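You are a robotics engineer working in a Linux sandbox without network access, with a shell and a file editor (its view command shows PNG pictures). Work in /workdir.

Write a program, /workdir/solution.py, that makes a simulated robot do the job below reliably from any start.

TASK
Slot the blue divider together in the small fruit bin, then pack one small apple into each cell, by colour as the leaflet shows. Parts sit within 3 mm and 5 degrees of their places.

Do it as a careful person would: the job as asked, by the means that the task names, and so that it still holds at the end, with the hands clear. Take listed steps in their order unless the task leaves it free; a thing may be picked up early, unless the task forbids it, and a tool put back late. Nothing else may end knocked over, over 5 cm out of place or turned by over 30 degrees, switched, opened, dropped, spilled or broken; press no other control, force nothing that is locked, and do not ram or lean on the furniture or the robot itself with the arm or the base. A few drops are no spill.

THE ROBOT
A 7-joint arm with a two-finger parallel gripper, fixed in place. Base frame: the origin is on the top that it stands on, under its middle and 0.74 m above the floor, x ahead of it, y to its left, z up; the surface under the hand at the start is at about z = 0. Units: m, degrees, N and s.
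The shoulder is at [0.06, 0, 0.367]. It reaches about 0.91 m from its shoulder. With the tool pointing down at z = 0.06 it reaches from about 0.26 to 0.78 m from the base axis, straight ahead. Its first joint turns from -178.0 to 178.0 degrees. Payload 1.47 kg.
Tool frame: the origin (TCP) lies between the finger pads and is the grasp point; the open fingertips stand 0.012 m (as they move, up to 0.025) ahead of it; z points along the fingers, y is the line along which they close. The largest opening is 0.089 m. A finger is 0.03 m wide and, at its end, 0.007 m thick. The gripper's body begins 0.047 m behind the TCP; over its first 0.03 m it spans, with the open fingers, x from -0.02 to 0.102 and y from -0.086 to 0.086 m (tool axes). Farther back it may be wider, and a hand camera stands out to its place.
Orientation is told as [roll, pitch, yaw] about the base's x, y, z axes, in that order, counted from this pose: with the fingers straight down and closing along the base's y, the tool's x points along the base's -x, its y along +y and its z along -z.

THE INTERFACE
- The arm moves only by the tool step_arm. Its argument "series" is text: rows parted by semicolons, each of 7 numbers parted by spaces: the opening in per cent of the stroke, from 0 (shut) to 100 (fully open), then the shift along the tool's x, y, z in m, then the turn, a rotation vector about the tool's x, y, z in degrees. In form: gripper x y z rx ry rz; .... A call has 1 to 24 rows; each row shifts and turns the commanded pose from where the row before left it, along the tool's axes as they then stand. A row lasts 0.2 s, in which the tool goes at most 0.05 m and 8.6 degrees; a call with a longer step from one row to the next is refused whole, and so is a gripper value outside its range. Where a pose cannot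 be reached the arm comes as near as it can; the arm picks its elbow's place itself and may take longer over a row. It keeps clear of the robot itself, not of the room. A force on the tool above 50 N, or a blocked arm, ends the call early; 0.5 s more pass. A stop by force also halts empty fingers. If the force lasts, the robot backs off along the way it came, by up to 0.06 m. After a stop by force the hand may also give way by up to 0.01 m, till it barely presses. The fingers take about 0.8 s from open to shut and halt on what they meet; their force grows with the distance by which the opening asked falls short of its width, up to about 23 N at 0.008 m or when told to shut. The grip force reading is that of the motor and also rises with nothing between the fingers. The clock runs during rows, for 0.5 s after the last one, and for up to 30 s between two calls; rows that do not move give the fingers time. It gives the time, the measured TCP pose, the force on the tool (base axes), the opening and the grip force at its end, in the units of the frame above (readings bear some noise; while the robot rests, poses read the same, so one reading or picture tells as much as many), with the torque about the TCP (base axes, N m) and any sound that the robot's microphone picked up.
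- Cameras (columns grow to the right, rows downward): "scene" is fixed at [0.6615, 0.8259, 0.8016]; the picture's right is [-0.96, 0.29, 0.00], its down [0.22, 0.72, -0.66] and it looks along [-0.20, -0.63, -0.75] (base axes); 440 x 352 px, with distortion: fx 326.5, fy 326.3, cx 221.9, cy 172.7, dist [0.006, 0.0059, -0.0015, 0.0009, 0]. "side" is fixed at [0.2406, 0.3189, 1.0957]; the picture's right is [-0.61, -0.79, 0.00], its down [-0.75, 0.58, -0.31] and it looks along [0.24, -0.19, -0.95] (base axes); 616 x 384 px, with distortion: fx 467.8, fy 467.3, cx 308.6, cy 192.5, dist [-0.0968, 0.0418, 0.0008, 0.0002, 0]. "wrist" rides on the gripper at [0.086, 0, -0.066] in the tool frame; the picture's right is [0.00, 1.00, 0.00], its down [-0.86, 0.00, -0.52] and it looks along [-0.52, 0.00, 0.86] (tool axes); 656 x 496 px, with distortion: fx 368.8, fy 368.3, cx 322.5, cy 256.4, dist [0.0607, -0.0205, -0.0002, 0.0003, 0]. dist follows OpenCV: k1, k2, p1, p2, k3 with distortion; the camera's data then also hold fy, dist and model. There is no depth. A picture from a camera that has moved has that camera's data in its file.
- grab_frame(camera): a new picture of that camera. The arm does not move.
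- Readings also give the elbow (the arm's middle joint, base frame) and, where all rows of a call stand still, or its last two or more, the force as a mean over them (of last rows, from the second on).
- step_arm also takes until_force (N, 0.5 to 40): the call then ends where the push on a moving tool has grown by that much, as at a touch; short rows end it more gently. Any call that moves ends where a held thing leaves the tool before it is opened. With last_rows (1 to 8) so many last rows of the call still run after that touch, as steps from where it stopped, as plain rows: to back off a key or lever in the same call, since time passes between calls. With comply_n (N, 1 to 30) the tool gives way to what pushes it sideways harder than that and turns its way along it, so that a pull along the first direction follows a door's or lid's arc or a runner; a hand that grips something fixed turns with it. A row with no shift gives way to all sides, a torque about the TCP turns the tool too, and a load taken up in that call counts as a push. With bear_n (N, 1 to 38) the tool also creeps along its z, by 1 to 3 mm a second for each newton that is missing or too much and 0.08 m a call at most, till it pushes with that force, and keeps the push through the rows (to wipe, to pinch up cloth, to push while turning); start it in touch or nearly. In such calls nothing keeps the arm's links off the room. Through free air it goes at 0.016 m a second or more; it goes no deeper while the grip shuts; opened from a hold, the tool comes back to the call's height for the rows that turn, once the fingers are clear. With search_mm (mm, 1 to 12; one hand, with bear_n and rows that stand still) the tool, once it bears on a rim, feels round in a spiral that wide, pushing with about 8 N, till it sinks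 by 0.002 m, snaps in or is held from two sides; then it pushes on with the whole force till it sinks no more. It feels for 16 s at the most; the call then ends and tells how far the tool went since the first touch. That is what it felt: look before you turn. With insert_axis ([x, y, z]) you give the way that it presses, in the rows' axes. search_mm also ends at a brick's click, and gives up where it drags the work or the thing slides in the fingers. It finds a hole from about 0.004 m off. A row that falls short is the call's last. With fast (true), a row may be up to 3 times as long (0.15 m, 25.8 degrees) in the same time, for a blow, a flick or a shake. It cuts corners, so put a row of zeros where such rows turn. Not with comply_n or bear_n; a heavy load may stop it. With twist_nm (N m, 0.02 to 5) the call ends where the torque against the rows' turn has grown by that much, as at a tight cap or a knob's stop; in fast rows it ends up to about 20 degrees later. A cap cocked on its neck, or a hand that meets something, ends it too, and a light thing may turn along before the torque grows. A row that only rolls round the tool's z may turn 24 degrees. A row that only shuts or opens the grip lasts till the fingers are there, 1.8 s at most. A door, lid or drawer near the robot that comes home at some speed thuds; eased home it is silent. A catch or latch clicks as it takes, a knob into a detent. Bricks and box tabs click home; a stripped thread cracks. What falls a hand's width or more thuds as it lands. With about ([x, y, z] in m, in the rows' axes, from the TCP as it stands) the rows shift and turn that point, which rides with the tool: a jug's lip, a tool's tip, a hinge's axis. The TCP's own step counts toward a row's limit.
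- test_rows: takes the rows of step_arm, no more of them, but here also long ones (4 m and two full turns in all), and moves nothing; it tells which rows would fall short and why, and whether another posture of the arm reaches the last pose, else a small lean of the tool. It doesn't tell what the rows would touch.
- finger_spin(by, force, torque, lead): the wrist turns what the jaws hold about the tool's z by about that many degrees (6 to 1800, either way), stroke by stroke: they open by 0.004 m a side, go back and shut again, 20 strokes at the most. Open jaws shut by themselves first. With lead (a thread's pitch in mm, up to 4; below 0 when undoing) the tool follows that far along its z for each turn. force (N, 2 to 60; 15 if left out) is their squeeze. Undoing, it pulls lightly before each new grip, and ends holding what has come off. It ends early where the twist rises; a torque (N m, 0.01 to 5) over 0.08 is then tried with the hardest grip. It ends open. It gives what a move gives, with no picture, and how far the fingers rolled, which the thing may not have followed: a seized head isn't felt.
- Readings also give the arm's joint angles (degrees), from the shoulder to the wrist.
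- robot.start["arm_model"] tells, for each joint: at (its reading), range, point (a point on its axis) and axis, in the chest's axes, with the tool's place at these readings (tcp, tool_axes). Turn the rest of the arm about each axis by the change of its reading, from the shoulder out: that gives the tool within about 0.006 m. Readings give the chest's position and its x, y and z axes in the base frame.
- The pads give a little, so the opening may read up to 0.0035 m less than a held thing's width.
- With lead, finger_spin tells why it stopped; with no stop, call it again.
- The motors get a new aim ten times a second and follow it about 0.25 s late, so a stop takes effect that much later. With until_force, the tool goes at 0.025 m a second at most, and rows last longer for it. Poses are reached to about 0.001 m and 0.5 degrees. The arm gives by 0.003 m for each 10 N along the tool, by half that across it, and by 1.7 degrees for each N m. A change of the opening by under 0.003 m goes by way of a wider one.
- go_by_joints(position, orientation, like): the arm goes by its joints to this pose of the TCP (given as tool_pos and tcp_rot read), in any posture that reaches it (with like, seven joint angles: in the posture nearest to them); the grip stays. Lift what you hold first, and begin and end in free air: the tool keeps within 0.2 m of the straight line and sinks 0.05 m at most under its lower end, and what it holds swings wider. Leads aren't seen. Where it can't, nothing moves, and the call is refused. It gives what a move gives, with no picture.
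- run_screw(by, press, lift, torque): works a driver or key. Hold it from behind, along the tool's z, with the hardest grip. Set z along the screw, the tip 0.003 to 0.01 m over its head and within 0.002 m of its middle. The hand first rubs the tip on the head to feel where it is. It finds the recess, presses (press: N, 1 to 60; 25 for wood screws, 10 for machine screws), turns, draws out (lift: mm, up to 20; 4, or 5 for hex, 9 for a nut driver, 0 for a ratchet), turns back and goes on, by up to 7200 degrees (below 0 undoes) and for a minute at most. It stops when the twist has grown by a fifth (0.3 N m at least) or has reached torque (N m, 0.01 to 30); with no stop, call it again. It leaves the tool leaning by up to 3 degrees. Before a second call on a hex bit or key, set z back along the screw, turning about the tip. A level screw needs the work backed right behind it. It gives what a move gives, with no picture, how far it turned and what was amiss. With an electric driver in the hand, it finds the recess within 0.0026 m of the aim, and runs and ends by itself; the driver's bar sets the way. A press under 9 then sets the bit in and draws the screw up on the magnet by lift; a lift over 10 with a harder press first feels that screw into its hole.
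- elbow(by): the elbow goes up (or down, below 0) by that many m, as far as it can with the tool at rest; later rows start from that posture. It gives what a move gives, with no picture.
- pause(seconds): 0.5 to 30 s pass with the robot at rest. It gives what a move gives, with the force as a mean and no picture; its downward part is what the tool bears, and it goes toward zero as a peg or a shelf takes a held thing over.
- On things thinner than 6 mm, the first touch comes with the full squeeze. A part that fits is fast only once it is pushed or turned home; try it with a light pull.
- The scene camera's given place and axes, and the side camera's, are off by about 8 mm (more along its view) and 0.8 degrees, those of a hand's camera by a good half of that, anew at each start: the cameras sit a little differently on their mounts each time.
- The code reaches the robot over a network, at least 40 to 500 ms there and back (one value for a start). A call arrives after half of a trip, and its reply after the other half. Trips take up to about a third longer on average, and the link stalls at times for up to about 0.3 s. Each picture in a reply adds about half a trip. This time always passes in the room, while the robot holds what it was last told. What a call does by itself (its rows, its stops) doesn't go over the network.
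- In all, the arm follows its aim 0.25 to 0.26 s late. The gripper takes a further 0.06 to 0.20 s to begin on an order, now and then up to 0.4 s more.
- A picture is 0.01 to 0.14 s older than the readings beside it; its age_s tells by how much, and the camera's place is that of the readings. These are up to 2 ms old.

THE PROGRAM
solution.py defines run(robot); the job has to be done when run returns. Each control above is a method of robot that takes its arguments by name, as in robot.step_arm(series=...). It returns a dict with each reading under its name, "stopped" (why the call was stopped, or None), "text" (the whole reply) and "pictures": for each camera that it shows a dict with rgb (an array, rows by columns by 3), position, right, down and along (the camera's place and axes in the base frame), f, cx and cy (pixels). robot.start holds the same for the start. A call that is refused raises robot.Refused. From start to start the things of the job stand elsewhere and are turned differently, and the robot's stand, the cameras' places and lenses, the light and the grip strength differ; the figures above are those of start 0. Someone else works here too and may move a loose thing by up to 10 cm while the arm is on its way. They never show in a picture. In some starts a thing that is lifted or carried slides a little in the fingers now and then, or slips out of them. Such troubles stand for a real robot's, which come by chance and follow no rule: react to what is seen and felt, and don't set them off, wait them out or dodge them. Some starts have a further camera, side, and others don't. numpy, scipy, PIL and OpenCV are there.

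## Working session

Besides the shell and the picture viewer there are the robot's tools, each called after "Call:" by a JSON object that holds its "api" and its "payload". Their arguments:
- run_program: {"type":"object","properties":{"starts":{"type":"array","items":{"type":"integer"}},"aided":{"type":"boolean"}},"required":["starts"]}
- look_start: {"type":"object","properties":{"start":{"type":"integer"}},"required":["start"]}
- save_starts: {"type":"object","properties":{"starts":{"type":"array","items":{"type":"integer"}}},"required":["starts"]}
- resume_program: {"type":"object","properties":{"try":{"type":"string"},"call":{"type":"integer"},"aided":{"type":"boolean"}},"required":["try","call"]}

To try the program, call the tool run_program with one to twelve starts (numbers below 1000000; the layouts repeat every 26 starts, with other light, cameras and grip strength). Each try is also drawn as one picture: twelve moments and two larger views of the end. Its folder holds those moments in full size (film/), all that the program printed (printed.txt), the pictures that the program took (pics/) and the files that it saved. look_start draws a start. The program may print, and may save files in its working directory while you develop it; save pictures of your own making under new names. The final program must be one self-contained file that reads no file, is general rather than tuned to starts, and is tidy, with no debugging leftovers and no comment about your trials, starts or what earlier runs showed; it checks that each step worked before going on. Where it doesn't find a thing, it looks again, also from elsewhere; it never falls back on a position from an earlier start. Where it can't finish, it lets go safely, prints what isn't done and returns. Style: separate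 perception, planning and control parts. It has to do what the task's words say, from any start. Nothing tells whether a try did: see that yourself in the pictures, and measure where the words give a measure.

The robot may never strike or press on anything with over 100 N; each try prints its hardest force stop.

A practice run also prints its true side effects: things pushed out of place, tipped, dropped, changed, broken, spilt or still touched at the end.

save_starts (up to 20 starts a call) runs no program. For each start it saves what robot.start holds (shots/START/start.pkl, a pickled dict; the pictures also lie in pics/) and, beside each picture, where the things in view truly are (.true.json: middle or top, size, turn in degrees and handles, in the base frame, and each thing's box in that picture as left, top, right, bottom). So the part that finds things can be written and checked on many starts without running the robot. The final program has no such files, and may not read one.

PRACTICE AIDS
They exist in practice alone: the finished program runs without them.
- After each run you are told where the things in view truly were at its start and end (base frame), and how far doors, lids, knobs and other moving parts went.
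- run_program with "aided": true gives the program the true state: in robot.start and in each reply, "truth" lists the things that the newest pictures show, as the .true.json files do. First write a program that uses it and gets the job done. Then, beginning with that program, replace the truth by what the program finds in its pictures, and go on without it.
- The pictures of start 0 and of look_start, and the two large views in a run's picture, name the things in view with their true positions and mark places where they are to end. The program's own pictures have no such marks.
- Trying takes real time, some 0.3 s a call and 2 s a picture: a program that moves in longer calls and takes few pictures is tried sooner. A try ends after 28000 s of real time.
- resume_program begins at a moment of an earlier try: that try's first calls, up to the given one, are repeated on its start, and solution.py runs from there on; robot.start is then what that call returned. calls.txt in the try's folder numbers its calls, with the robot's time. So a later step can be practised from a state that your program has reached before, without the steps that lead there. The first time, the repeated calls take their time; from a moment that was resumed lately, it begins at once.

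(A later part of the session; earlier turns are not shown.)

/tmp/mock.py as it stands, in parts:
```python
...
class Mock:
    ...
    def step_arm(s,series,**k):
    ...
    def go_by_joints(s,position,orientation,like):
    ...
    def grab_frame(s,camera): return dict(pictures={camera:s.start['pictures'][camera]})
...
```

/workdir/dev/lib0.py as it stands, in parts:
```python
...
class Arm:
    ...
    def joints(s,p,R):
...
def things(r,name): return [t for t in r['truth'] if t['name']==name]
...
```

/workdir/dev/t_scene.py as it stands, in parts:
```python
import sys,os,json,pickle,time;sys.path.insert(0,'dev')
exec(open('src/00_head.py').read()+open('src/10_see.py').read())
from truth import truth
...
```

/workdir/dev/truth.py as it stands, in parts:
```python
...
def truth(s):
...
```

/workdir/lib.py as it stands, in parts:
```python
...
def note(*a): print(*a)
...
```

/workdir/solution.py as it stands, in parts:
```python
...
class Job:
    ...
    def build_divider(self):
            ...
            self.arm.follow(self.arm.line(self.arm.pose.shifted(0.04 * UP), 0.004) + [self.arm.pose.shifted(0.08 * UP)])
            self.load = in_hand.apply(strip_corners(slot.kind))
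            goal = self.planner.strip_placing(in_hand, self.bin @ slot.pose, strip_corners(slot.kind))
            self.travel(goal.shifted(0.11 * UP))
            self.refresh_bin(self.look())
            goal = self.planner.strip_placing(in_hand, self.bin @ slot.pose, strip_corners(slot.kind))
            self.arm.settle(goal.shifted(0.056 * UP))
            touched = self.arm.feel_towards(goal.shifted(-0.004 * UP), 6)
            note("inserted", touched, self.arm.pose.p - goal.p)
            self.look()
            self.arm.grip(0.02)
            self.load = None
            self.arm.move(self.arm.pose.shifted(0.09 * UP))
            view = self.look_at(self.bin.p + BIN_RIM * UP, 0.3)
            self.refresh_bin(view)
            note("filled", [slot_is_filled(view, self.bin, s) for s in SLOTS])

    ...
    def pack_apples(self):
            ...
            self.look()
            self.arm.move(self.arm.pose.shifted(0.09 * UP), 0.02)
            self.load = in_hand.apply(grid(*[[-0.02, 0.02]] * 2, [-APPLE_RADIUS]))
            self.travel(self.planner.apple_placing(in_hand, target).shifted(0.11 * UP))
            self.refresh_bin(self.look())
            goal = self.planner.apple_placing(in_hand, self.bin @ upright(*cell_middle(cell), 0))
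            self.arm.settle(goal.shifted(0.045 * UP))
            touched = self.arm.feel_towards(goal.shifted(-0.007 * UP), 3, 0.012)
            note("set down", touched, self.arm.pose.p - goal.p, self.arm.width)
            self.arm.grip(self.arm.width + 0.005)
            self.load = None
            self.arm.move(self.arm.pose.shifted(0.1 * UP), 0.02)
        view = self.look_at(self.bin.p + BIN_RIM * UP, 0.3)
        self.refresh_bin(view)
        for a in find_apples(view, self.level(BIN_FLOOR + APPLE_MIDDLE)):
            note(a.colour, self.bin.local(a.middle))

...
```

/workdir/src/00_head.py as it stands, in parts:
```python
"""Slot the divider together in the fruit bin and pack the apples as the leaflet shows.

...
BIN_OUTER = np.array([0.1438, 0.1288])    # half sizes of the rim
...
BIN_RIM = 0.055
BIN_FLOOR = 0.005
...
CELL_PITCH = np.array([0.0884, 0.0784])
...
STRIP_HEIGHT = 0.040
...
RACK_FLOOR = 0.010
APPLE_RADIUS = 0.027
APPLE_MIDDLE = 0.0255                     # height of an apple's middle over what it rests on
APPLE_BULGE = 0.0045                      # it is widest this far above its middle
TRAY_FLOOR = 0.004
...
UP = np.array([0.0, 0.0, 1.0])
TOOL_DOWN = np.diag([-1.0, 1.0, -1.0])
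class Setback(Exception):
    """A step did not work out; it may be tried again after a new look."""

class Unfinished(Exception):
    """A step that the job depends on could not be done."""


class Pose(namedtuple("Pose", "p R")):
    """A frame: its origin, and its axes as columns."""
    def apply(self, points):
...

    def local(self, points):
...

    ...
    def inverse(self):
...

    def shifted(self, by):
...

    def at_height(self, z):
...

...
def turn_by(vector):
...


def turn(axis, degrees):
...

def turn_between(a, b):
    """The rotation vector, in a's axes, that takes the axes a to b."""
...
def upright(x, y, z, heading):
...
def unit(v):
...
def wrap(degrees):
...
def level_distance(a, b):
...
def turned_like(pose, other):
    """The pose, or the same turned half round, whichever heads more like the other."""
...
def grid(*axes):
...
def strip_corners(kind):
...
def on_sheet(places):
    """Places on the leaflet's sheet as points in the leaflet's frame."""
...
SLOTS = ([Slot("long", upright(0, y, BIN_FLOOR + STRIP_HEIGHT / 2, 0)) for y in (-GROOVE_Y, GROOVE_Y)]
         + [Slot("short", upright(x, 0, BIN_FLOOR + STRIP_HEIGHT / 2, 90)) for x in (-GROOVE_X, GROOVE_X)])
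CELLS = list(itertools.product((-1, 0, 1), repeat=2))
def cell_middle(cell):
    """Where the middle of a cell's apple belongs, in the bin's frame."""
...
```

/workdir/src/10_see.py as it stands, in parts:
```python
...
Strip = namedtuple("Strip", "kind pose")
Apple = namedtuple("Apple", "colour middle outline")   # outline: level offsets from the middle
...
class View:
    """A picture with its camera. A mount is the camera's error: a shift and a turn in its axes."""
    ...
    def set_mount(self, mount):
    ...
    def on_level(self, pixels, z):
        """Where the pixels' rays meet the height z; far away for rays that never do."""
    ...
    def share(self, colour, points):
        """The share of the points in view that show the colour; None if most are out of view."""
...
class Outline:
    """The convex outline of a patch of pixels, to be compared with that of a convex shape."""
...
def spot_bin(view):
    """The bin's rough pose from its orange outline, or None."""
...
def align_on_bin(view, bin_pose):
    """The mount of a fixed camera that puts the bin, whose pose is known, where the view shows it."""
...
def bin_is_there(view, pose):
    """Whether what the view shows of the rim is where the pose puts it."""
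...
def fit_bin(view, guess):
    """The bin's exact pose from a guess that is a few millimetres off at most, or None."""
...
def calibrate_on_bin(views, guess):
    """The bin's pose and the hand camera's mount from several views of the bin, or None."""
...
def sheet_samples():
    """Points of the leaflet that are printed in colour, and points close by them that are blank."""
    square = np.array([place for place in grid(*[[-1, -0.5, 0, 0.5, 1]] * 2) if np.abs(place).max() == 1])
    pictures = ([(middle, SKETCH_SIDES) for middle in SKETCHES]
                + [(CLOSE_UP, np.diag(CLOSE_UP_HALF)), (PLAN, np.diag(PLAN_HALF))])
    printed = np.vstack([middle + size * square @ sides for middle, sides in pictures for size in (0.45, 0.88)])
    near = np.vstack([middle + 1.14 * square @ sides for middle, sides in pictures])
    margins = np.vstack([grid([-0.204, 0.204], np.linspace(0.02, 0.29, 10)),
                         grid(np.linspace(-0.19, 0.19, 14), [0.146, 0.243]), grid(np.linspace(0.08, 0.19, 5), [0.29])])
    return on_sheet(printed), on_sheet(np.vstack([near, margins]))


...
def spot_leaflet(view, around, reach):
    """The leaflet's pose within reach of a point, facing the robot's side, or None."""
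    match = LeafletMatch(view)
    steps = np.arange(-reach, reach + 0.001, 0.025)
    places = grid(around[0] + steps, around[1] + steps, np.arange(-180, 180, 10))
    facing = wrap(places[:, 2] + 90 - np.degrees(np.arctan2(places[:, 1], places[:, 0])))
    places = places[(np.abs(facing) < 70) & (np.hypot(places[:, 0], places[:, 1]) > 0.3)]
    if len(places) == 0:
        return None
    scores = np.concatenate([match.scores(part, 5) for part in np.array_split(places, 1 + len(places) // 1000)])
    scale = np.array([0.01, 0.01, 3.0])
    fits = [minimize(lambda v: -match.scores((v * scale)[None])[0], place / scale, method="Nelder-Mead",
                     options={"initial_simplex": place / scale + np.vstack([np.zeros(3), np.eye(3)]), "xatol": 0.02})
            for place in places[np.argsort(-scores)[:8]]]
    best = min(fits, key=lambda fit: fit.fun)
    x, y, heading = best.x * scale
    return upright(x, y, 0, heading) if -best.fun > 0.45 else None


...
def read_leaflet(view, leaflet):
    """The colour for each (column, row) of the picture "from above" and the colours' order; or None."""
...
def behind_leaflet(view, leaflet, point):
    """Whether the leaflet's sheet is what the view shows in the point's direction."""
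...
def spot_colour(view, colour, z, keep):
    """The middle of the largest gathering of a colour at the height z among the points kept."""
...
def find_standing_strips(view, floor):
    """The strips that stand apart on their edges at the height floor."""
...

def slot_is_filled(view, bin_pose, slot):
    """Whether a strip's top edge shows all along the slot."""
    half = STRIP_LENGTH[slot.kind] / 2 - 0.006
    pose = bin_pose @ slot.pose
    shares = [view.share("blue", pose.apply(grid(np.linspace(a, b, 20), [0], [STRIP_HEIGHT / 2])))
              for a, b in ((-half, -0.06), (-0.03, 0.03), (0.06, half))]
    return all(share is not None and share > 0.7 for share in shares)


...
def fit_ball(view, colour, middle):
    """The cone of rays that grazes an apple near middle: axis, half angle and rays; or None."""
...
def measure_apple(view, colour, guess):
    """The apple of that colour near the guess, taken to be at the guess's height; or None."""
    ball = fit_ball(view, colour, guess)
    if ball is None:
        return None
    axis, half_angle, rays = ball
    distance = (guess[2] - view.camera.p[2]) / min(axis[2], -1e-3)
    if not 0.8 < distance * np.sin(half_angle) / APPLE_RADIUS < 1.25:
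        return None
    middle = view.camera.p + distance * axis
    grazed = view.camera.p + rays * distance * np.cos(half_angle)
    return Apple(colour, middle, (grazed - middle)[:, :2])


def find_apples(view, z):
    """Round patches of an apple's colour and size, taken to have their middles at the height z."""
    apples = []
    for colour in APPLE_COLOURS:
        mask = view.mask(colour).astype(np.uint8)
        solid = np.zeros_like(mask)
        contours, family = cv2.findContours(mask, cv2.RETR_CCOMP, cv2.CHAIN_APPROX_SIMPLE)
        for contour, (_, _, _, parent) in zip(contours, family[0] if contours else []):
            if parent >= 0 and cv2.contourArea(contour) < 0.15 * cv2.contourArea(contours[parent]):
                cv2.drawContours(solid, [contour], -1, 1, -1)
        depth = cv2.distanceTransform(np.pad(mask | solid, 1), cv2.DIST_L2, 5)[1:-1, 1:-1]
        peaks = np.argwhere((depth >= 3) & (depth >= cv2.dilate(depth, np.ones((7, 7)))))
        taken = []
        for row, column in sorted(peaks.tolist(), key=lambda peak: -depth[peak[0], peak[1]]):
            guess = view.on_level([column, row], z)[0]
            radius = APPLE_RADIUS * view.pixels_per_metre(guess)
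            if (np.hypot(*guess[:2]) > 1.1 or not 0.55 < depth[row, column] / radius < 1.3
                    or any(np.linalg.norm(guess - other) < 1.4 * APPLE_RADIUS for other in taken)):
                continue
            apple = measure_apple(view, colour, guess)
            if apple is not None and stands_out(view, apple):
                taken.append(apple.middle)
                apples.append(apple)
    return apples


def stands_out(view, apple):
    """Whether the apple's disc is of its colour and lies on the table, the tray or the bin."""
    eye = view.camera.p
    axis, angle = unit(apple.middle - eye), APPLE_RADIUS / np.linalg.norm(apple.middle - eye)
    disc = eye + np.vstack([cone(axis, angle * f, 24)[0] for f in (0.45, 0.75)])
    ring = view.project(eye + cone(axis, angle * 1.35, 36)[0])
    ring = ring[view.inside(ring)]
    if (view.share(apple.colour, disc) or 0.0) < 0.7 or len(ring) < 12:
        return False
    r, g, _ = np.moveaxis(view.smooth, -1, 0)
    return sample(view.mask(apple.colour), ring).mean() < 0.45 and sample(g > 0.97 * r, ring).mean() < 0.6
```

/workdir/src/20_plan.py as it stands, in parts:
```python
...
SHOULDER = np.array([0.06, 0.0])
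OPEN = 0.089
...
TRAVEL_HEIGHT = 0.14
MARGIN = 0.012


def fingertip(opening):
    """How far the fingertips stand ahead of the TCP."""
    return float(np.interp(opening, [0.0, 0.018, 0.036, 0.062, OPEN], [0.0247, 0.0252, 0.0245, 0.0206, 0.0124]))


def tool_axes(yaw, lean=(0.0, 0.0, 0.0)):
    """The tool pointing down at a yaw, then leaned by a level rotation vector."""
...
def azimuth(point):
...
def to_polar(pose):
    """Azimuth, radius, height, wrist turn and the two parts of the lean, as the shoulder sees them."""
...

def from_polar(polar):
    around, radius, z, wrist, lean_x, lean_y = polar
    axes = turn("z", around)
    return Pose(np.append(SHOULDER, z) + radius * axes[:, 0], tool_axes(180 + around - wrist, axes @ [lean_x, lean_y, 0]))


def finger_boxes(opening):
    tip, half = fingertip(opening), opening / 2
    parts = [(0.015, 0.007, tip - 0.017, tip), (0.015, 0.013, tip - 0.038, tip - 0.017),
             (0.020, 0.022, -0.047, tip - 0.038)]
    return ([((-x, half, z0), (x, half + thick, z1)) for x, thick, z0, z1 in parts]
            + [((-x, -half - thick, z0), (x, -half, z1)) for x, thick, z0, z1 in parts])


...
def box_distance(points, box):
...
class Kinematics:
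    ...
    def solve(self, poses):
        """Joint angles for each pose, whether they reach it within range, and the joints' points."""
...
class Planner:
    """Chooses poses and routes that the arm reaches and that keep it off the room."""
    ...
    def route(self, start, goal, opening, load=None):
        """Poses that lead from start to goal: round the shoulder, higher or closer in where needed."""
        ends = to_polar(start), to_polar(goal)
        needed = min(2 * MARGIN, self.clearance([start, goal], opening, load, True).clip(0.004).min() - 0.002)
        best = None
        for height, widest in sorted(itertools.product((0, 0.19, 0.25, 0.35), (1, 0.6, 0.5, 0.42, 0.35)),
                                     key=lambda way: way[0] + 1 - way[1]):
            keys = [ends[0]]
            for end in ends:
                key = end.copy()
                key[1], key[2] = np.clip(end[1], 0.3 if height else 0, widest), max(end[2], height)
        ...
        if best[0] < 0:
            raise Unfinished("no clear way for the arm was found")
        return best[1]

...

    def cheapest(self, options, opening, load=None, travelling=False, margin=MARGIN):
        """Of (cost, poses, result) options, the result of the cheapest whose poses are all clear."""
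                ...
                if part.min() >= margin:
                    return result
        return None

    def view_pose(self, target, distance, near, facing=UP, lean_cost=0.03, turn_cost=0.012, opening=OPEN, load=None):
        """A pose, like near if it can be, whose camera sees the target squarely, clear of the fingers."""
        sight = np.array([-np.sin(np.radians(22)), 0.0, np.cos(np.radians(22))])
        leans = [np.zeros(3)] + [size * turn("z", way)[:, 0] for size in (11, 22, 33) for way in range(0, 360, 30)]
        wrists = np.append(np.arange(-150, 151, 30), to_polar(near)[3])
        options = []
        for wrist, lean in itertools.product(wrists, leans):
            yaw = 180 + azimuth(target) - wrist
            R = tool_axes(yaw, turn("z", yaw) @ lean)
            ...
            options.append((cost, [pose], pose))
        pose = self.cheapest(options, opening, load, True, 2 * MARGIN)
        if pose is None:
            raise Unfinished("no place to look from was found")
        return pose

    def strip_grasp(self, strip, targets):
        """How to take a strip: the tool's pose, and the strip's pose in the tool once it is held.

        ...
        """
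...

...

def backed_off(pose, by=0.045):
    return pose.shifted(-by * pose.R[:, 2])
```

```bash
cd /workdir && cat > src/30_move.py <<'EOF'
# ======================================================================================
# Control
# ======================================================================================

class Arm:
    """Moves the tool through poses.

    Rows count from the pose that was last commanded, and the arm follows that pose only to within
    a dead band. So the commanded pose is tracked, and drawn gently towards the measured one.
    """

    DEAD_BAND = np.array([0.0006] * 3 + [0.3] * 3)

    def __init__(self, robot):
        self.robot = robot
        self.opening = OPEN
        self.take(robot.start)

    def take(self, reply, aim=None):
        axes = Rotation.from_euler("xyz", reply["tcp_rot"], degrees=True).as_matrix()
        self.pose = Pose(np.array(reply["tool_pos"], float), axes @ TOOL_DOWN)
        self.width = reply["gripper_width"]
        self.stopped = reply.get("stopped")
        if aim is None or self.stopped:
            self.aim = self.pose
        else:
            error = self.error_from(aim)
            change = error - 0.7 * np.clip(error, -self.DEAD_BAND, self.DEAD_BAND)
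            self.aim = aim @ Pose(change[:3], turn_by(change[3:]))

    def error_from(self, goal):
        return np.append(goal.local(self.pose.p), turn_between(goal.R, self.pose.R))

    def send(self, poses, **stops):
        """Runs through the poses; false if the robot stopped early."""
        for first in range(0, len(poses), 24):
            rows, last = [], self.aim
            for pose in poses[first:first + 24]:
                row = [100 * min(self.opening / OPEN, 1), *last.local(pose.p), *turn_between(last.R, pose.R)]
                rows.append(" ".join("%.5f" % number for number in row))
                last = pose
            self.take(self.robot.step_arm(series=";".join(rows), **stops), last)
            if self.stopped:
                return False
        return True

    def path(self, *legs):
        """The poses of straight moves, each given as (goal, length of a row)."""
        poses = [self.aim]
        for goal, step in legs:
            start = poses[-1]
            rotation = turn_between(start.R, goal.R)
            count = int(np.ceil(max(np.linalg.norm(goal.p - start.p) / step, np.linalg.norm(rotation) / 7.5, 1)))
            poses += [Pose(start.p + (goal.p - start.p) * k / count, start.R @ turn_by(rotation * k / count))
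                      for k in range(1, count + 1)]
        return poses[1:]

    def follow(self, poses):
        if not self.send(poses + poses[-1:]):
            raise Setback("the arm stopped: %s" % self.stopped)

    def move(self, goal, step=0.04):
        self.follow(self.path((goal, step)))

    def rise(self, by, step=0.02):
        self.move(self.aim.shifted(by * UP), step)

    def settle(self, goal):
        """Moves to the goal and corrects what is left over beyond the dead band."""
        for _ in range(3):
            self.move(goal, 0.025)
            if (np.abs(self.error_from(goal)) < 1.2 * self.DEAD_BAND).all():
                break

    def feel(self, force, *legs):
        """Makes the straight moves till the push on the tool grows by the force; true if it did."""
        return not self.send(self.path(*legs), until_force=force)

    def grip(self, opening):
        self.opening = opening
        self.send([self.aim] * 2)

    def take_posture(self, goal, joints):
        """Goes to the goal by the joints, into the posture nearest to those given."""
        angles = Rotation.from_matrix(goal.R @ TOOL_DOWN).as_euler("xyz", degrees=True)
        try:
            self.take(self.robot.go_by_joints(position=goal.p.tolist(), orientation=angles.tolist(), like=joints.tolist()))
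        except self.robot.Refused:
            self.move(goal)

    def picture(self, camera):
        return self.robot.grab_frame(camera=camera)["pictures"][camera]


EOF
cat > src/40_job.py <<'EOF'
# ======================================================================================
# The job
# ======================================================================================

TRIES = 5
SEATED = 0.0015               # how high a strip may stand
CENTRED = 0.002               # how far from its cell's middle an apple may be left

# What the hand holds: its pose in the tool, points of its shape, the opening, where it was taken.
Load = namedtuple("Load", "in_hand points width origin")


class Scout:
    """Finds the things with the cameras, and keeps track of where they are."""

    def __init__(self, robot, arm, planner):
        self.arm, self.planner = arm, planner
        self.first_pictures = {name: picture for name, picture in robot.start["pictures"].items() if name != "wrist"}
        self.mounts = {}
        self.load = None
        self.bin = self.bin_view = self.rack = None
        self.sightings = []

    # ---- looking ---------------------------------------------------------------------

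    def travel(self, goal):
        opening = self.load.width if self.load else self.arm.opening
        self.arm.follow(self.planner.route(self.arm.aim, goal, opening, self.load and self.load.points))

    def look(self, camera="wrist"):
        return View(self.arm.picture(camera), self.mounts.get(camera))

    def look_at(self, target, distance, near=None, **wishes):
        if self.load:
            wishes.update(opening=self.load.width, load=self.load.points)
        else:
            self.arm.opening = OPEN
        self.travel(self.planner.view_pose(target, distance, near or self.arm.aim, **wishes))
        return self.look()

    def wide_views(self, last_place):
        """Ever more views in which to search for a thing."""
        if last_place is None:
            yield from (View(picture, self.mounts.get(name)) for name, picture in self.first_pictures.items())
        else:
            yield self.look_at(last_place, 0.45)
        yield from (self.look(name) for name in self.first_pictures)
        for radius, azimuths in ((0.42, (0, 45, 90, -45, -90)), (0.68, (-75, -45, -15, 15, 45, 75))):
            for around in azimuths:
                yield self.look_at(from_polar([around, radius, 0, 0, 0, 0]).p, 0.48)

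    def locate(self, what, places, spot, measure):
        """What measure finds at one of the places, or else at one that spot sees in a wide view."""
        wide = (place for view in self.wide_views(places[0] if places else None) for place in spot(view))
        for place in itertools.chain(places, wide):
            try:
                found = measure(place)
            except OutOfReach:
                continue
            if found is not None:
                return found
        raise Unfinished("%s was not found" % what)

    # ---- the first round ---------------------------------------------------------------

    def survey(self):
        """Finds the bin, reads the leaflet and calibrates the cameras."""
        polar = to_polar(self.arm.pose.at_height(0.36))
        self.arm.move(from_polar(polar))
        ready = from_polar([polar[0], 0.36, 0.36, 90 * np.sign(polar[3]), 0, 0])
        self.arm.take_posture(ready, self.planner.kinematics.solve([ready])[0][0])
        self.bin = self.locate("the bin", [], self.bin_places, self.rough_bin)
        self.align_fixed_cameras()
        leaflet_view, (plan, order) = self.locate("the leaflet", [], self.leaflet_places, self.study_leaflet)
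        self.bin, self.mounts["wrist"] = self.locate("the bin", [self.bin.p], self.bin_places, self.calibrate)
        self.align_fixed_cameras()
        leaflet_view.set_mount(self.mounts["wrist"])
        self.planner.leaflet = spot_leaflet(leaflet_view, self.planner.leaflet.p, 0.025) or self.planner.leaflet
        self.planner.leaflet_margin = 0.002
        self.bin = turned_like(self.bin, self.planner.leaflet)
        note("bin", self.bin.p, self.bin.heading, self.mounts["wrist"], "leaflet", self.planner.leaflet.apply([0, 0.1025, 0]), "".join(c[0] for c in plan.values()), order)
        return plan, order

    def align_fixed_cameras(self):
        for name, picture in self.first_pictures.items():
            self.mounts[name] = align_on_bin(View(picture), self.bin)

    def bin_places(self, view):
        pose = spot_bin(view)
        return [] if pose is None else [pose.p]

    def rough_bin(self, place):
        return spot_bin(self.look_at(place + BIN_RIM * UP, 0.38))

    def calibrate(self, place):
        """The bin's pose and the hand camera's mount, from views round, beside and close over it."""
        side = np.sign(to_polar(self.arm.aim)[3]) or 1.0
        views, rough = [], None
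        for wrist, distance, aside in ((90, 0.36, 0), (90, 0.33, 0.12), (90, 0.33, -0.12), (90, 0.2, 0),
                                       (-90, 0.2, 0), (-90, 0.33, 0.12), (-90, 0.33, -0.12)):
            near = from_polar([azimuth(place), 0.4, 0.3, side * wrist, 0, 0])
            views.append(self.look_at(place + BIN_RIM * UP + aside * near.R[:, 1], distance, near,
                                      turn_cost=0.1, lean_cost=0.3 if distance < 0.25 else 0.03))
            rough = rough or spot_bin(views[0])
            if rough is None:
                return None
            place = rough.p
        return calibrate_on_bin(views, rough)

    def leaflet_places(self, view):
        pose = spot_leaflet(view, self.bin.p, 0.5)
        return [] if pose is None else [pose]

    def study_leaflet(self, rough):
        """A view of the leaflet from the front and what it says; the planner learns its place."""
        self.planner.leaflet, self.planner.leaflet_margin = rough, 0.04
        view = self.look_at(rough.apply(on_sheet([0.03, 0.14])), 0.38, facing=rough.R @ np.cross(*on_sheet(np.eye(2))))
        self.planner.leaflet, self.planner.leaflet_margin = spot_leaflet(view, rough.p, 0.15), 0.015
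        reading = self.planner.leaflet and read_leaflet(view, self.planner.leaflet)
        return reading and (view, reading)

    # ---- the things, as they are now -----------------------------------------------------

    def inspect_bin(self):
        def measure(place):
            view = self.look_at(place * [1, 1, 0] + BIN_RIM * UP, 0.29)
            pose = fit_bin(view, self.bin)
            if pose is None:
                rough = spot_bin(view)
                pose = rough and fit_bin(view, turned_like(rough, self.bin).at_height(self.bin.p[2]))
            return pose and (pose, view)

        before = self.bin
        self.bin, self.bin_view = self.locate("the bin", [self.bin.p], self.bin_places, measure)
        note("bin moved", before.local(self.bin.p) * 1000, round(self.bin.heading - before.heading, 2))

    def packed_apples(self):
        """The apples that the last look at the bin showed in it, by their cells."""
        apples = find_apples(self.bin_view, self.bin.p[2] + BIN_FLOOR + APPLE_MIDDLE)
        return {tuple(np.clip(np.round(self.bin.local(apple.middle)[:2] / CELL_PITCH), -1, 1).astype(int).tolist()): apple
                for apple in apples if self.in_bin(apple.middle)}

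    def in_bin(self, points):
        return (np.abs(self.bin.local(points)[..., :2]) < BIN_OUTER).all(-1)

    def on_leaflet(self, view, point):
        return behind_leaflet(view, self.planner.leaflet, point)

    def find_strip(self, kind):
        """The nearest strip of the kind that stands in the rack."""
        def spot(view):
            def keep(points):
                outside = ~self.in_bin(points) & (np.hypot(points[:, 0], points[:, 1]) < 1.1)
                return outside & [not self.on_leaflet(view, point) for point in points]

            place = spot_colour(view, "blue", RACK_FLOOR + STRIP_HEIGHT / 2, keep)
            return [] if place is None else [place]

        def measure(place):
            for distance in (0.31, 0.36):
                view = self.look_at(place, distance)
                strips = [strip for strip in find_standing_strips(view, self.bin.p[2] + RACK_FLOOR)
                          if not self.in_bin(strip.pose.p)]
                note("strips", [(s.kind, s.pose.p, round(float(s.pose.heading), 1), round(s.pose.R[2, 1] * 57.3)) for s in strips])
                wanted = [strip for strip in strips if strip.kind == kind]
                if wanted:
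                    self.rack = np.mean([strip.pose.p for strip in strips], axis=0)
                    return min(wanted, key=lambda strip: np.linalg.norm(strip.pose.p[:2] - SHOULDER))
                place = (spot(view) + [place])[0]
            return None

        return self.locate("a %s strip" % kind, [] if self.rack is None else [self.rack], spot, measure)

    def loose_apples(self, view):
        """The apples outside the bin in the view; they are remembered for later."""
        apples = [apple for apple in find_apples(view, self.bin.p[2] + TRAY_FLOOR + APPLE_MIDDLE)
                  if not self.in_bin(apple.middle) and not self.on_leaflet(view, apple.middle)]
        for apple in apples:
            self.forget_apple_at(apple.middle)
        self.sightings += apples
        return apples

    def forget_apple_at(self, place):
        self.sightings = [apple for apple in self.sightings if level_distance(apple.middle, place) > 0.04]

    def find_apple(self, colour):
        """An apple of the colour outside the bin, measured from right above, and its neighbours."""
        def nearest_first(apples):
            places = [apple.middle for apple in apples if apple.colour == colour]
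            return sorted(places, key=lambda place: level_distance(place, self.bin.p))

        def measure(place):
            for _ in range(3):
                self.forget_apple_at(place)
                seen = self.loose_apples(self.look_at(place, 0.2))
                wanted = [apple for apple in seen if apple.colour == colour]
                if not wanted:
                    return None
                apple = min(wanted, key=lambda apple: level_distance(apple.middle, place))
                if level_distance(apple.middle, place) < 0.025:
                    return apple, [other for other in self.sightings if other is not apple]
                place = apple.middle
            return None

        return self.locate("a %s apple" % colour, nearest_first(self.sightings),
                           lambda view: nearest_first(self.loose_apples(view)), measure)


class Job:
    """The steps of the job, each checked before the next."""

    def __init__(self, robot):
        self.arm = Arm(robot)
        self.planner = Planner(robot.start)
        self.scout = Scout(robot, self.arm, self.planner)
        self.left = ["reading the leaflet", "the divider", "packing the apples"]

    def do(self):
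        plan, order = self.scout.survey()
        self.left.pop(0)
        self.build_divider()
        self.left.pop(0)
        self.pack_apples(plan, order)
        self.left.pop(0)

    def attempt(self, step, *arguments):
        """Runs a step; after a setback the hand ends up empty and clear."""
        try:
            step(*arguments)
        except Setback as setback:
            note("SETBACK", setback)
            self.let_go()

    # ---- holding things ----------------------------------------------------------------

    def close_on(self, thing, pose, in_hand, points, least_width):
        """Shuts the fingers on a thing that would be at in_hand were the tool exactly at the pose."""
        self.arm.grip(0)
        if self.arm.width < least_width:
            raise Setback("the fingers missed the %s" % thing)
        in_hand = in_hand.shifted((pose.p - self.arm.pose.p) @ pose.R * [1, 0, 1])
        self.scout.load = Load(in_hand, in_hand.apply(points), self.arm.width, self.arm.pose)
        note("gripped", thing, self.arm.width, in_hand.p * 1000, "polar", to_polar(pose))

    def holding(self):
        load = self.scout.load
        return load is not None and abs(self.arm.width - load.width) < min(0.006, 0.6 * load.width)

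    def release(self, spare):
        self.arm.grip(self.arm.width + spare)
        self.scout.load = None
        self.arm.rise(0.1)

    def let_go(self):
        """Puts what is held back where it came from, and lifts the hand clear."""
        if not self.holding():
            self.scout.load = None
        self.arm.send(self.arm.path((self.arm.pose.at_height(max(self.arm.pose.p[2], TRAVEL_HEIGHT)), 0.01)))
        if self.holding():
            origin = self.scout.load.origin
            self.scout.travel(origin.shifted(0.09 * UP))
            self.arm.feel(4, (origin.shifted(0.02 * UP), 0.005), (origin.shifted(-0.005 * UP), 0.0015))
            self.release(0.01)
        self.scout.load = None

    def carry_to(self, placing):
        """Carries the load to over its place in the bin; gives the tool's pose for setting it there."""
        for _ in range(3):
            goal = placing()
            self.scout.travel(goal.shifted(0.11 * UP))
            if not self.holding():
                raise Setback("it slipped out of the fingers")
            if bin_is_there(self.scout.look(), self.scout.bin):
                return goal
            note("BIN NOT THERE")
            before = self.scout.bin
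            self.scout.inspect_bin()
            if level_distance(before.p, self.scout.bin.p) < 0.002:
                break
        goal = placing()
        self.scout.travel(goal.shifted(0.11 * UP))
        return goal

    # ---- the divider -------------------------------------------------------------------

    def build_divider(self):
        self.scout.inspect_bin()
        for slot in SLOTS:
            for _ in range(TRIES):
                self.attempt(self.fit_strip, slot)
                self.scout.inspect_bin()
                if slot_is_filled(self.scout.bin_view, self.scout.bin, slot):
                    break
            else:
                raise Unfinished("a %s strip would not go into its grooves" % slot.kind)
            if not self.press_home(slot):
                raise Unfinished("a %s strip would not go all the way down" % slot.kind)

    def fit_strip(self, slot):
        self.take_strip(slot)
        self.insert_strip(slot)

    def take_strip(self, slot):
        strip = None
        for _ in range(3):
            before, strip = strip, self.scout.find_strip(slot.kind)
            pose, in_hand = self.planner.strip_grasp(strip, self.scout.bin @ slot.pose)
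            self.arm.opening = STRIP_OPENING
            self.scout.travel(backed_off(pose).shifted(0.03 * UP))
            self.arm.settle(backed_off(pose, 0.036))
            if strip_is_there(self.scout.look(), strip) or (before and level_distance(before.pose.p, strip.pose.p) < 0.002):
                break
            note("STRIP NOT THERE")
            self.arm.rise(0.04)
        else:
            raise Setback("the strip does not stay in its place")
        if self.arm.feel(6, (pose, 0.005)):
            raise Setback("the fingers met something beside the strip")
        self.close_on("strip", pose, in_hand, strip_corners(slot.kind), 0.001)
        self.scout.look()  # DEV
        self.arm.follow(self.arm.path((self.arm.aim.shifted(0.04 * UP), 0.004), (self.arm.aim.shifted(0.08 * UP), 0.02)))
        self.scout.look()  # DEV

    def insert_strip(self, slot):
        load = self.scout.load
        goal = self.carry_to(lambda: self.planner.strip_placing(load.in_hand, self.scout.bin @ slot.pose, load.points))
        self.arm.settle(goal.shifted(0.056 * UP))
        note("hover error", self.arm.error_from(goal.shifted(0.056 * UP)) * [1e3, 1e3, 1e3, 1, 1, 1])
        self.arm.feel(6, (goal.shifted(0.032 * UP), 0.002), (goal.shifted(0.006 * UP), 0.004), (goal.shifted(-0.003 * UP), 0.002))
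        note("inserted", self.arm.error_from(goal) * [1e3, 1e3, 1e3, 1, 1, 1])
        self.scout.look()  # DEV
        if self.arm.pose.p[2] - goal.p[2] > 0.025:
            raise Setback("the strip did not enter its grooves")
        self.release(0.016)

    def press_home(self, slot):
        """Presses the strip down with the shut fingers; true if it then stands on the bin's floor."""
        self.arm.opening = 0
        for places in ([0.0], [-0.085, 0.085, 0.0]):
            for along in places:
                goal = self.planner.pressing(self.scout.bin @ slot.pose @ upright(along, 0, STRIP_HEIGHT / 2, 0))
                self.scout.travel(goal.shifted(0.04 * UP))
                self.arm.feel(8, (goal.shifted(0.006 * UP), 0.005), (goal.shifted(-0.004 * UP), 0.0015))
                height = self.arm.pose.p[2] - goal.p[2]
                note("pressed", along, round(height * 1000, 1))
                self.arm.move(goal.shifted(0.05 * UP))
            if height < SEATED:
                return True
        return False

    # ---- the apples --------------------------------------------------------------------

    def pack_apples(self, plan, order):
        cells = sorted(CELLS, key=lambda cell: order.index(plan[cell]))
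        visits = dict.fromkeys(CELLS, 0)
        while True:
            self.scout.inspect_bin()
            packed = self.scout.packed_apples()
            note("packed", " ".join("%s%s%s" % (a.colour[0], c, np.round(1000 * (self.scout.bin.local(a.middle) - cell_middle(c))[:2], 1)) for c, a in packed.items()))
            move = next_apple_move(plan, cells, packed, self.scout.bin)
            if move is None:
                return
            source, cell = move
            visits[cell] += 1
            if visits[cell] > TRIES:
                raise Unfinished("a %s apple could not be set into its cell" % plan[cell])
            self.attempt(self.pack_apple, plan[cell], packed.get(source), source, cell)

    def pack_apple(self, colour, apple, source, cell):
        if apple is None:
            self.take_loose_apple(colour, cell)
        else:
            self.take_packed_apple(apple, source, cell)
        self.set_apple_down(cell)

    def cell_pose(self, cell):
        return self.scout.bin @ upright(*cell_middle(cell), 0)

    def take_loose_apple(self, colour, cell):
        apple = None
        for _ in range(3):
            before, (apple, others) = apple, self.scout.find_apple(colour)
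            pose, in_hand = self.planner.apple_grasp(apple, others, self.cell_pose(cell))
            note("apple", colour, apple.middle)
            self.arm.opening = APPLE_OPENING
            self.scout.travel(pose.shifted(0.08 * UP))
            self.arm.settle(pose.shifted(0.045 * UP))
            if apple_is_there(self.scout.look(), apple) or (before and level_distance(before.middle, apple.middle) < 0.002):
                break
            note("APPLE NOT THERE")
            self.arm.rise(0.04)
        else:
            raise Setback("the apple does not stay in its place")
        self.grasp_apple(pose, in_hand)
        self.scout.forget_apple_at(apple.middle)
        self.arm.rise(0.09)

    def take_packed_apple(self, apple, source, cell):
        pose, in_hand, self.arm.opening = self.planner.cell_grasp(apple, self.cell_pose(source), self.cell_pose(cell))
        self.scout.travel(pose.shifted(0.08 * UP))
        self.arm.settle(pose.shifted(0.045 * UP))
        self.grasp_apple(pose, in_hand)
        self.arm.rise(0.004 if source == cell else 0.09, 0.004 if source == cell else 0.02)

    def grasp_apple(self, pose, in_hand):
        if self.arm.feel(5, (pose, 0.005)) and self.arm.pose.p[2] - pose.p[2] > 0.005:
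            raise Setback("the fingers met something beside the apple")
        self.close_on("apple", pose, in_hand, grid(*[[-0.02, 0.02]] * 2, [-APPLE_RADIUS]), 0.04)
        self.scout.look()  # DEV

    def set_apple_down(self, cell):
        load = self.scout.load

        def placing():
            return self.planner.apple_placing(load.in_hand, self.cell_pose(cell))

        goal = placing()
        if self.arm.pose.p[2] - goal.p[2] > 0.03:
            goal = self.carry_to(placing)
            self.arm.settle(goal.shifted(0.056 * UP))
        else:
            self.arm.settle(goal.at_height(self.arm.aim.p[2]))
        knee = goal.at_height(min(goal.p[2] + 0.007, self.arm.aim.p[2]))
        self.arm.feel(3, (knee, 0.005), (goal.shifted(-0.008 * UP), 0.0015))
        note("set down", cell, self.arm.error_from(goal) * [1e3, 1e3, 1e3, 1, 1, 1], self.arm.width)
        if self.arm.pose.p[2] - goal.p[2] > 0.018:
            raise Setback("the apple met something above the cell's floor")
        self.release(0.005)


def run(robot):
    job = Job(robot)
    try:
        job.do()
    except (Unfinished, Setback, robot.Refused) as reason:
        print("Stopped, because %s. Not done: %s." % (reason, ", ".join(job.left)))
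        job.let_go()
    else:
        print("The divider is in and the apples are packed.")


EOF
python3 - <<'EOF'
s=open('src/00_head.py').read()
s=s.replace('''class Unfinished(Exception):''','''class OutOfReach(Setback):
    """No pose or route was found that the arm reaches and that keeps it clear of things."""


class Unfinished(Exception):''')
open('src/00_head.py','w').write(s)

s=open('src/10_see.py').read()
s=s.replace("if -best.fun > 0.45 else None","if -best.fun > 0.36 else None")
s=s.replace('''def slot_is_filled(''','''def strip_is_there(view, strip):
    """Whether a close view shows the strip's top edge where it is thought to be."""
    side = np.sign(strip.pose.local(view.camera.p)[0])
    shares = [view.share("blue", strip.pose.apply(grid(side * np.linspace(0, 0.075, 30), [y], [STRIP_HEIGHT / 2]))) or 0.0
              for y in (0, -0.005, 0.005)]
    return shares[0] > 0.8 and min(shares[1:]) < 0.3


def slot_is_filled(''')
s=s.replace('''    ball = fit_ball(view, colour, guess)
    if ball is None:
        return None
    axis, half_angle, rays = ball
    distance = (guess[2] - view.camera.p[2]) / min(axis[2], -1e-3)
    if not 0.8 < distance * np.sin(half_angle) / APPLE_RADIUS < 1.25:
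        return None
    middle = view.camera.p + distance * axis
    grazed = view.camera.p + rays * distance * np.cos(half_angle)
    return Apple(colour, middle, (grazed - middle)[:, :2])
''','''    ball = fit_ball(view, colour, guess + APPLE_BULGE * UP)
    if ball is None:
        return None
    axis, half_angle, rays = ball
    distance = (guess[2] + APPLE_BULGE - view.camera.p[2]) / min(axis[2], -1e-3)
    if not 0.8 < distance * np.sin(half_angle) / APPLE_RADIUS < 1.25:
        return None
    middle = view.camera.p + distance * axis - APPLE_BULGE * UP
    grazed = view.camera.p + rays * distance * np.cos(half_angle)
    return Apple(colour, middle, (grazed - middle)[:, :2])


def apple_is_there(view, apple):
    seen = measure_apple(view, apple.colour, apple.middle)
    note("  there?", seen and (seen.middle - apple.middle) * 1000)
    return seen is not None and level_distance(seen.middle, apple.middle) < 0.007
''')
s=s.replace("guess = view.on_level([column, row], z)[0]","guess = view.on_level([column, row], z + APPLE_BULGE)[0] - APPLE_BULGE * UP")
s=s.replace('''    axis, angle = unit(apple.middle - eye), APPLE_RADIUS / np.linalg.norm(apple.middle - eye)''','''    axis, angle = unit(apple.middle + APPLE_BULGE * UP - eye), APPLE_RADIUS / np.linalg.norm(apple.middle - eye)''')
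open('src/10_see.py','w').write(s)

s=open('src/20_plan.py').read()
s=s.replace('raise Unfinished("no clear way','raise OutOfReach("no clear way').replace('raise Unfinished("no place to look','raise OutOfReach("no place to look')
a=s.index('    def strip_grasp(')
s=s[:a]+'''    def strip_grasp(self, strip, target):
        """How to take a strip: the tool's pose, and the strip's pose in the tool once it is held.

        The tool leans along the strip to reach far, and across it only where that is not enough.
        """
        top = strip.pose.apply([0, 0, STRIP_HEIGHT / 2])
        options = []
        for along in range(-36, 37, 4):
            hand = Pose(np.zeros(3), turn("y", along) @ TOOL_DOWN) @ Pose(-fingertip(0) * UP, np.eye(3))
            in_hand = hand.inverse() @ upright(0, 0, STRIP_GRIP_DEPTH - STRIP_HEIGHT / 2, 0)
            if not self.can(self.strip_placing, in_hand, target, in_hand.apply(strip_corners(strip.kind))):
                continue
            for half_turn, across in itertools.product((0, 180), range(-40, 41, 2)):
                axes = turn("z", strip.pose.heading + half_turn) @ turn("x", across)
                pose = Pose(top - STRIP_GRIP_DEPTH * UP, axes) @ hand
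                cost = 4 * abs(across) + abs(along) + 0.02 * abs(wrist_turn(pose))
                options.append((cost, [pose, backed_off(pose), pose.shifted(0.08 * UP)], (pose, in_hand)))
        return self.cheapest("take the strip", options, STRIP_OPENING)

    def strip_placing(self, in_hand, target, load):
        """The tool's pose that puts the held strip at the target, either way round."""
        poses = [target @ upright(0, 0, 0, half_turn) @ in_hand.inverse() for half_turn in (0, 180)]
        options = [(abs(wrist_turn(pose)), [pose, pose.shifted(0.11 * UP)], pose) for pose in poses]
        return self.cheapest("put the strip in", options, STRIP_OPENING, load)

    def pressing(self, edge):
        """The tool's pose with the shut fingertips across a strip's top edge."""
        options = []
        for quarter_turn, lean in itertools.product((90, -90), range(-30, 31, 10)):
            R = edge.R @ turn("y", lean) @ turn("z", quarter_turn) @ TOOL_DOWN
            pose = Pose(edge.p - fingertip(0) * R[:, 2] + 0.007 * abs(np.sin(np.radians(lean))) * UP, R)
            options.append((abs(lean) + 0.02 * abs(wrist_turn(pose)), [pose, pose.shifted(0.05 * UP)], pose))
        return self.cheapest("press the strip", options, 0.0)

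    def apple_grasp(self, apple, others, target):
        """How to take an apple: the tool's pose, and the apple's pose in the tool.

        The fingers close across the apple's narrow side and between its neighbours if they can.
        """
        neighbours = np.array([other.middle for other in others] + [[9, 9, 9]])
        options = []
        for lean in range(-40, 41, 5):
            in_hand = Pose(APPLE_IN_HAND * UP, (turn("y", lean) @ TOOL_DOWN).T)
            if not self.can(self.apple_placing, in_hand, target):
                continue
            for yaw in range(0, 360, 10):
                pose = upright(*apple.middle, yaw) @ in_hand.inverse()
                width = np.ptp(apple.outline @ pose.R[:2, 1])
                gap = min(box_distance(pose.local(neighbours), box).min() for box in finger_boxes(APPLE_OPENING))
                cost = (0.25 * abs(lean) + 300 * width + 0.012 * abs(wrist_turn(pose))
                        + 1000 * max(0, APPLE_RADIUS + 0.008 - gap))
                options.append((cost, [pose, pose.shifted(0.09 * UP)], (pose, in_hand)))
        return self.cheapest("take the apple", options, APPLE_OPENING)

    def cell_grasp(self, apple, cell, target):
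        """How to take an apple that lies in a cell: the tool's pose, the apple's in it, the opening.

        The fingers come down along the cell's walls, and draw the apple to its middle as they close.
        """
        place = cell.local(apple.middle)
        options = []
        for lean in range(-30, 31, 5):
            in_hand = Pose((APPLE_IN_HAND + 0.006) * UP, (turn("y", lean) @ TOOL_DOWN).T)
            if not self.can(self.apple_placing, in_hand, target):
                continue
            for quarter_turn in (90, -90):
                pose = cell @ upright(0, place[1], 0, quarter_turn) @ in_hand.inverse()
                options.append((abs(lean) + 0.02 * abs(wrist_turn(pose)), [pose, pose.shifted(0.09 * UP)],
                                (pose, in_hand, CELL_OPENING)))
        return self.cheapest("take the apple again", options, CELL_OPENING)

    def apple_placing(self, in_hand, target):
        """The tool's pose that puts the held apple at the target, the fingers along the cell."""
        poses = [target @ upright(0, 0, 0, quarter_turn) @ in_hand.inverse() for quarter_turn in (90, -90)]
        options = [(abs(wrist_turn(pose)), [pose, pose.shifted(0.11 * UP)], pose) for pose in poses]
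        return self.cheapest("put the apple in", options, CELL_OPENING)


def next_apple_move(plan, cells, packed, bin_pose):
    """The cell that an apple is to come from (None: from outside) and its cell; None if all is done."""
    free = [cell for cell in cells if cell not in packed]
    for cell, apple in packed.items():
        if apple.colour != plan[cell]:
            homes = [home for home in free if plan[home] == apple.colour]
            if homes:
                return cell, homes[0]
        elif level_distance(bin_pose.local(apple.middle), cell_middle(cell)) > CENTRED:
            return cell, cell
    if free:
        return None, free[0]
    if any(apple.colour != plan[cell] for cell, apple in packed.items()):
        raise Unfinished("apples of the wrong colour fill each other's cells")
    return None


'''
s=s.replace('''MARGIN = 0.012

''','''MARGIN = 0.012

STRIP_GRIP_DEPTH = 0.024      # how far the fingertips reach down a strip
STRIP_OPENING = 0.034
APPLE_IN_HAND = 0.011         # how far an apple's middle is ahead of the TCP
APPLE_OPENING = 0.070
CELL_OPENING = 0.060

''')
s=s.replace('''def from_polar(''','''def wrist_turn(pose):
    """About how far the last joint is turned from its middle."""
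    return wrap(180 + azimuth(pose.p) - np.degrees(np.arctan2(pose.R[1, 1], pose.R[0, 1])) + 90)


def from_polar(''')
s=s.replace('''def finger_boxes(''','''def backed_off(pose, by=0.045):
    return pose.shifted(-by * pose.R[:, 2])


def finger_boxes(''')
s=s.replace("def cheapest(self, options,","def cheapest(self, purpose, options,")
s=s.replace('''                    return result
        return None
''','''                    return result
        raise OutOfReach("no way to %s was found" % purpose)

    @staticmethod
    def can(plan, *arguments):
        try:
            plan(*arguments)
        except OutOfReach:
            return False
        return True
''')
s=s.replace('''        pose = self.cheapest(options, opening, load, True, 2 * MARGIN)
        if pose is None:
            raise OutOfReach("no place to look from was found")
        return pose
''','''        return self.cheapest("look at it", options, opening, load, True, 2 * MARGIN)
''')
open('src/20_plan.py','w').write(s)
EOF
cat > /tmp/p1.py <<'EOF'
import sys; sys.path.insert(0,'/workdir')
from lib import *
from truth import truth
import time
def setup(s):
    st=start(s); T=truth(s); v=View(st['pictures']['scene'])
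    b=[t for t in T if 'bin' in t['name']][0]; bp=upright(*b['centre'][:2],0,b['yaw'])
    v.set_mount(align_on_bin(v,bp)); P=Planner(st)
    l=[t for t in T if 'leaf' in t['name']]
    P.leaflet=upright(*l[0]['centre'][:2],0,l[0]['yaw'])@upright(0,-0.1025,0,0) if l else spot_leaflet(v,bp.p,0.45)
    P.leaflet_margin=0.002
    return P,bp,T
def tr(f,*a):
    try: return f(*a)
    except OutOfReach as e: return None
if __name__=='__main__':
  for s in range(26):
    P,bp,T=setup(s); out='%2d'%s; t0=time.time()
    S=sorted([t for t in T if 'divider' in t['name']],key=lambda t:(t['name'][0],np.hypot(t['centre'][0]-.06,t['centre'][1])))
    for t,slot in zip(S,SLOTS):
        sp=upright(*t['centre'],t['yaw']); g=tr(P.strip_grasp,Strip(slot.kind,sp),bp@slot.pose)
        if g is None: out+=' NONE'; continue
        z=sp.R.T@g[0].R[:,2]; out+=' (%3.0f,%3.0f)'%(np.degrees(np.arcsin(z[0])),np.degrees(np.arctan2(z[1],-z[2])))
        for al in (0,-.085,.085):
            p=tr(P.pressing,bp@slot.pose@upright(al,0,.02,0)); l='X' if p is None else '%.0f'%np.degrees(np.arccos(-p.R[2,2].clip(-1,1)))
            if l!='0': out+='p'+l
    t1=time.time(); out+=' |'
    A=[Apple('red',np.array(t['centre']),0.027*Outline.DIRECTIONS) for t in T if t['name']=='small apple']
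    for a,cell in zip(A,CELLS):
        g=tr(P.apple_grasp,a,[o for o in A if o is not a],bp@upright(*cell_middle(cell),0))
        out+=' NONE' if g is None else ' %2.0f'%np.degrees(np.arccos(-g[0].R[2,2].clip(-1,1)))
    print(out,'%.1f %.1f s'%(t1-t0,time.time()-t1),flush=True)
EOF
python3 /tmp/p1.py
```

```text
 0 (  0,  0) (  0, 26) (  0,  0) (  0, 12) | 10 10 10  5  5  5  0  0  0 1.7 1.8 s
 1 ( 12, -0) NONE (  0,  0) ( 32, -0) |  5  5  5  0  0  0  0  0  0 1.3 1.8 s
 2 (  0,  0) ( -4, -0)p10 (  0,  0) ( -4, -0)p10 |  0  0  5  0  5 10  5  5 10 1.0 1.6 s
 3 (  0,  0) (  0,  0) (  0,  0) (  0,  0) | 10 10 10  5  5  5  5  0  0 1.1 1.8 s
 4 (  0,  0) (  4,  8)p10 (  0,  0) ( -4,  0)p10 | NONE 10  5 10 10  5  5  5 10 1.1 1.8 s
 5 (  0,  0) (  0,  0) (  0,  0) (  0,  0) |  5  5  5  5  0 15  0 10 25 1.0 1.8 s
 6 ( -8, -0)p10p10 ( -4, -0) ( -8, -0)p10p20 ( -4, -0)p10 | NONE 10 NONE 10  5  0  5  5  0 1.0 1.4 s
 7 ( -4,  0) (  0,  0) ( -4,  0) (  0,  0) |  0  0  0  0  0  5  0  0 15 1.1 1.8 s
 8 (  0,  0) ( 16, -0) (  0,  0) (  0,  0) | NONE 10 10  5  5  5  5  0  0 1.1 1.9 s
 9 ( -4,  0) ( -4,  0) ( -4,  0) ( -4,  0) |  0  0  0  5  0  5  5  5 20 1.0 1.6 s
10 (  0,  0) ( -4, -0)p10 (  0,  0) ( -4, -0)p10 | NONE NONE 10 10 10 10  0  5 10 1.0 1.9 s
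11 ( -4,  0) ( -4,  0) ( -4,  0) ( -4,  0) |  5  0  0  0  0  5  0  0 10 1.3 1.7 s
12 ( -4,  0)p10 (  0,  0) ( -4,  0)p10 ( -4,  0) | 10  5  0  5  5  5  5  0 10 1.0 1.6 s
13 (  0,  0) (  0,  0) (  0,  0) (  0,  0) | NONE 10 10 10  5  5  5  5  0 1.2 1.9 s
14 (  0,  0) (  0, 18) (  0,  0)p10 (  0,  4) | 10 10 10  5  5  5  0  0  0 1.4 1.9 s
15 ( 16, -0) NONE (  0,  0) ( 20, 12) | 10 10 NONE  5  5 10  0  0  5 2.3 1.9 s
16 (  4, -0) ( 24, 16) (  0,  0) ( 28, -0) | 10 10 10  5  5  5  0  0  0 1.4 1.7 s
17 ( -4, -0) (  0,  0) ( -4, -0) (  0,  0) |  5  5  5  5  0 10  0  0 15 1.1 1.7 s
18 (  0,  0) (  0,  0) (  0,  0) (  0,  0) |  5  0  5  0  0 10  0  5 30 1.0 1.7 s
19 (  0,  0) (  0, 22) (  0,  0) (  0,  8) |  5  5  5  0  0  0  0  0  0 1.3 1.6 s
20 (  0,  0) (  4, 16) (  0,  0) (  0,  4) | 10 10 10  5  5  0  5  0  0 1.3 1.7 s
21 (  0,  0) ( 28, -0) (  0,  0) (  8, -0) | 10 10 10  5  5  5  5  0  0 1.1 1.7 s
22 ( -4,  0) (  0,  0) ( -4,  0) ( -4,  0) |  0  0  5  0  0  0  0  5 15 1.0 1.7 s
23 ( -8,  0)p10p10 ( -4,  0) ( -4,  0)p10 ( -4,  0)p10 | 10  5  5 10  5 NONE 10  5 NONE 1.0 1.4 s
24 (  0,  0) (  0, 18) (  0,  0) (  0,  4) |  5 10 10  0  5  5  0  0  0 1.3 1.6 s
25 ( -4,  0) (  0,  0) ( -4,  0) (  0,  0) |  0  0  0  5  0 25  5  0 25 1.1 1.9 s
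```

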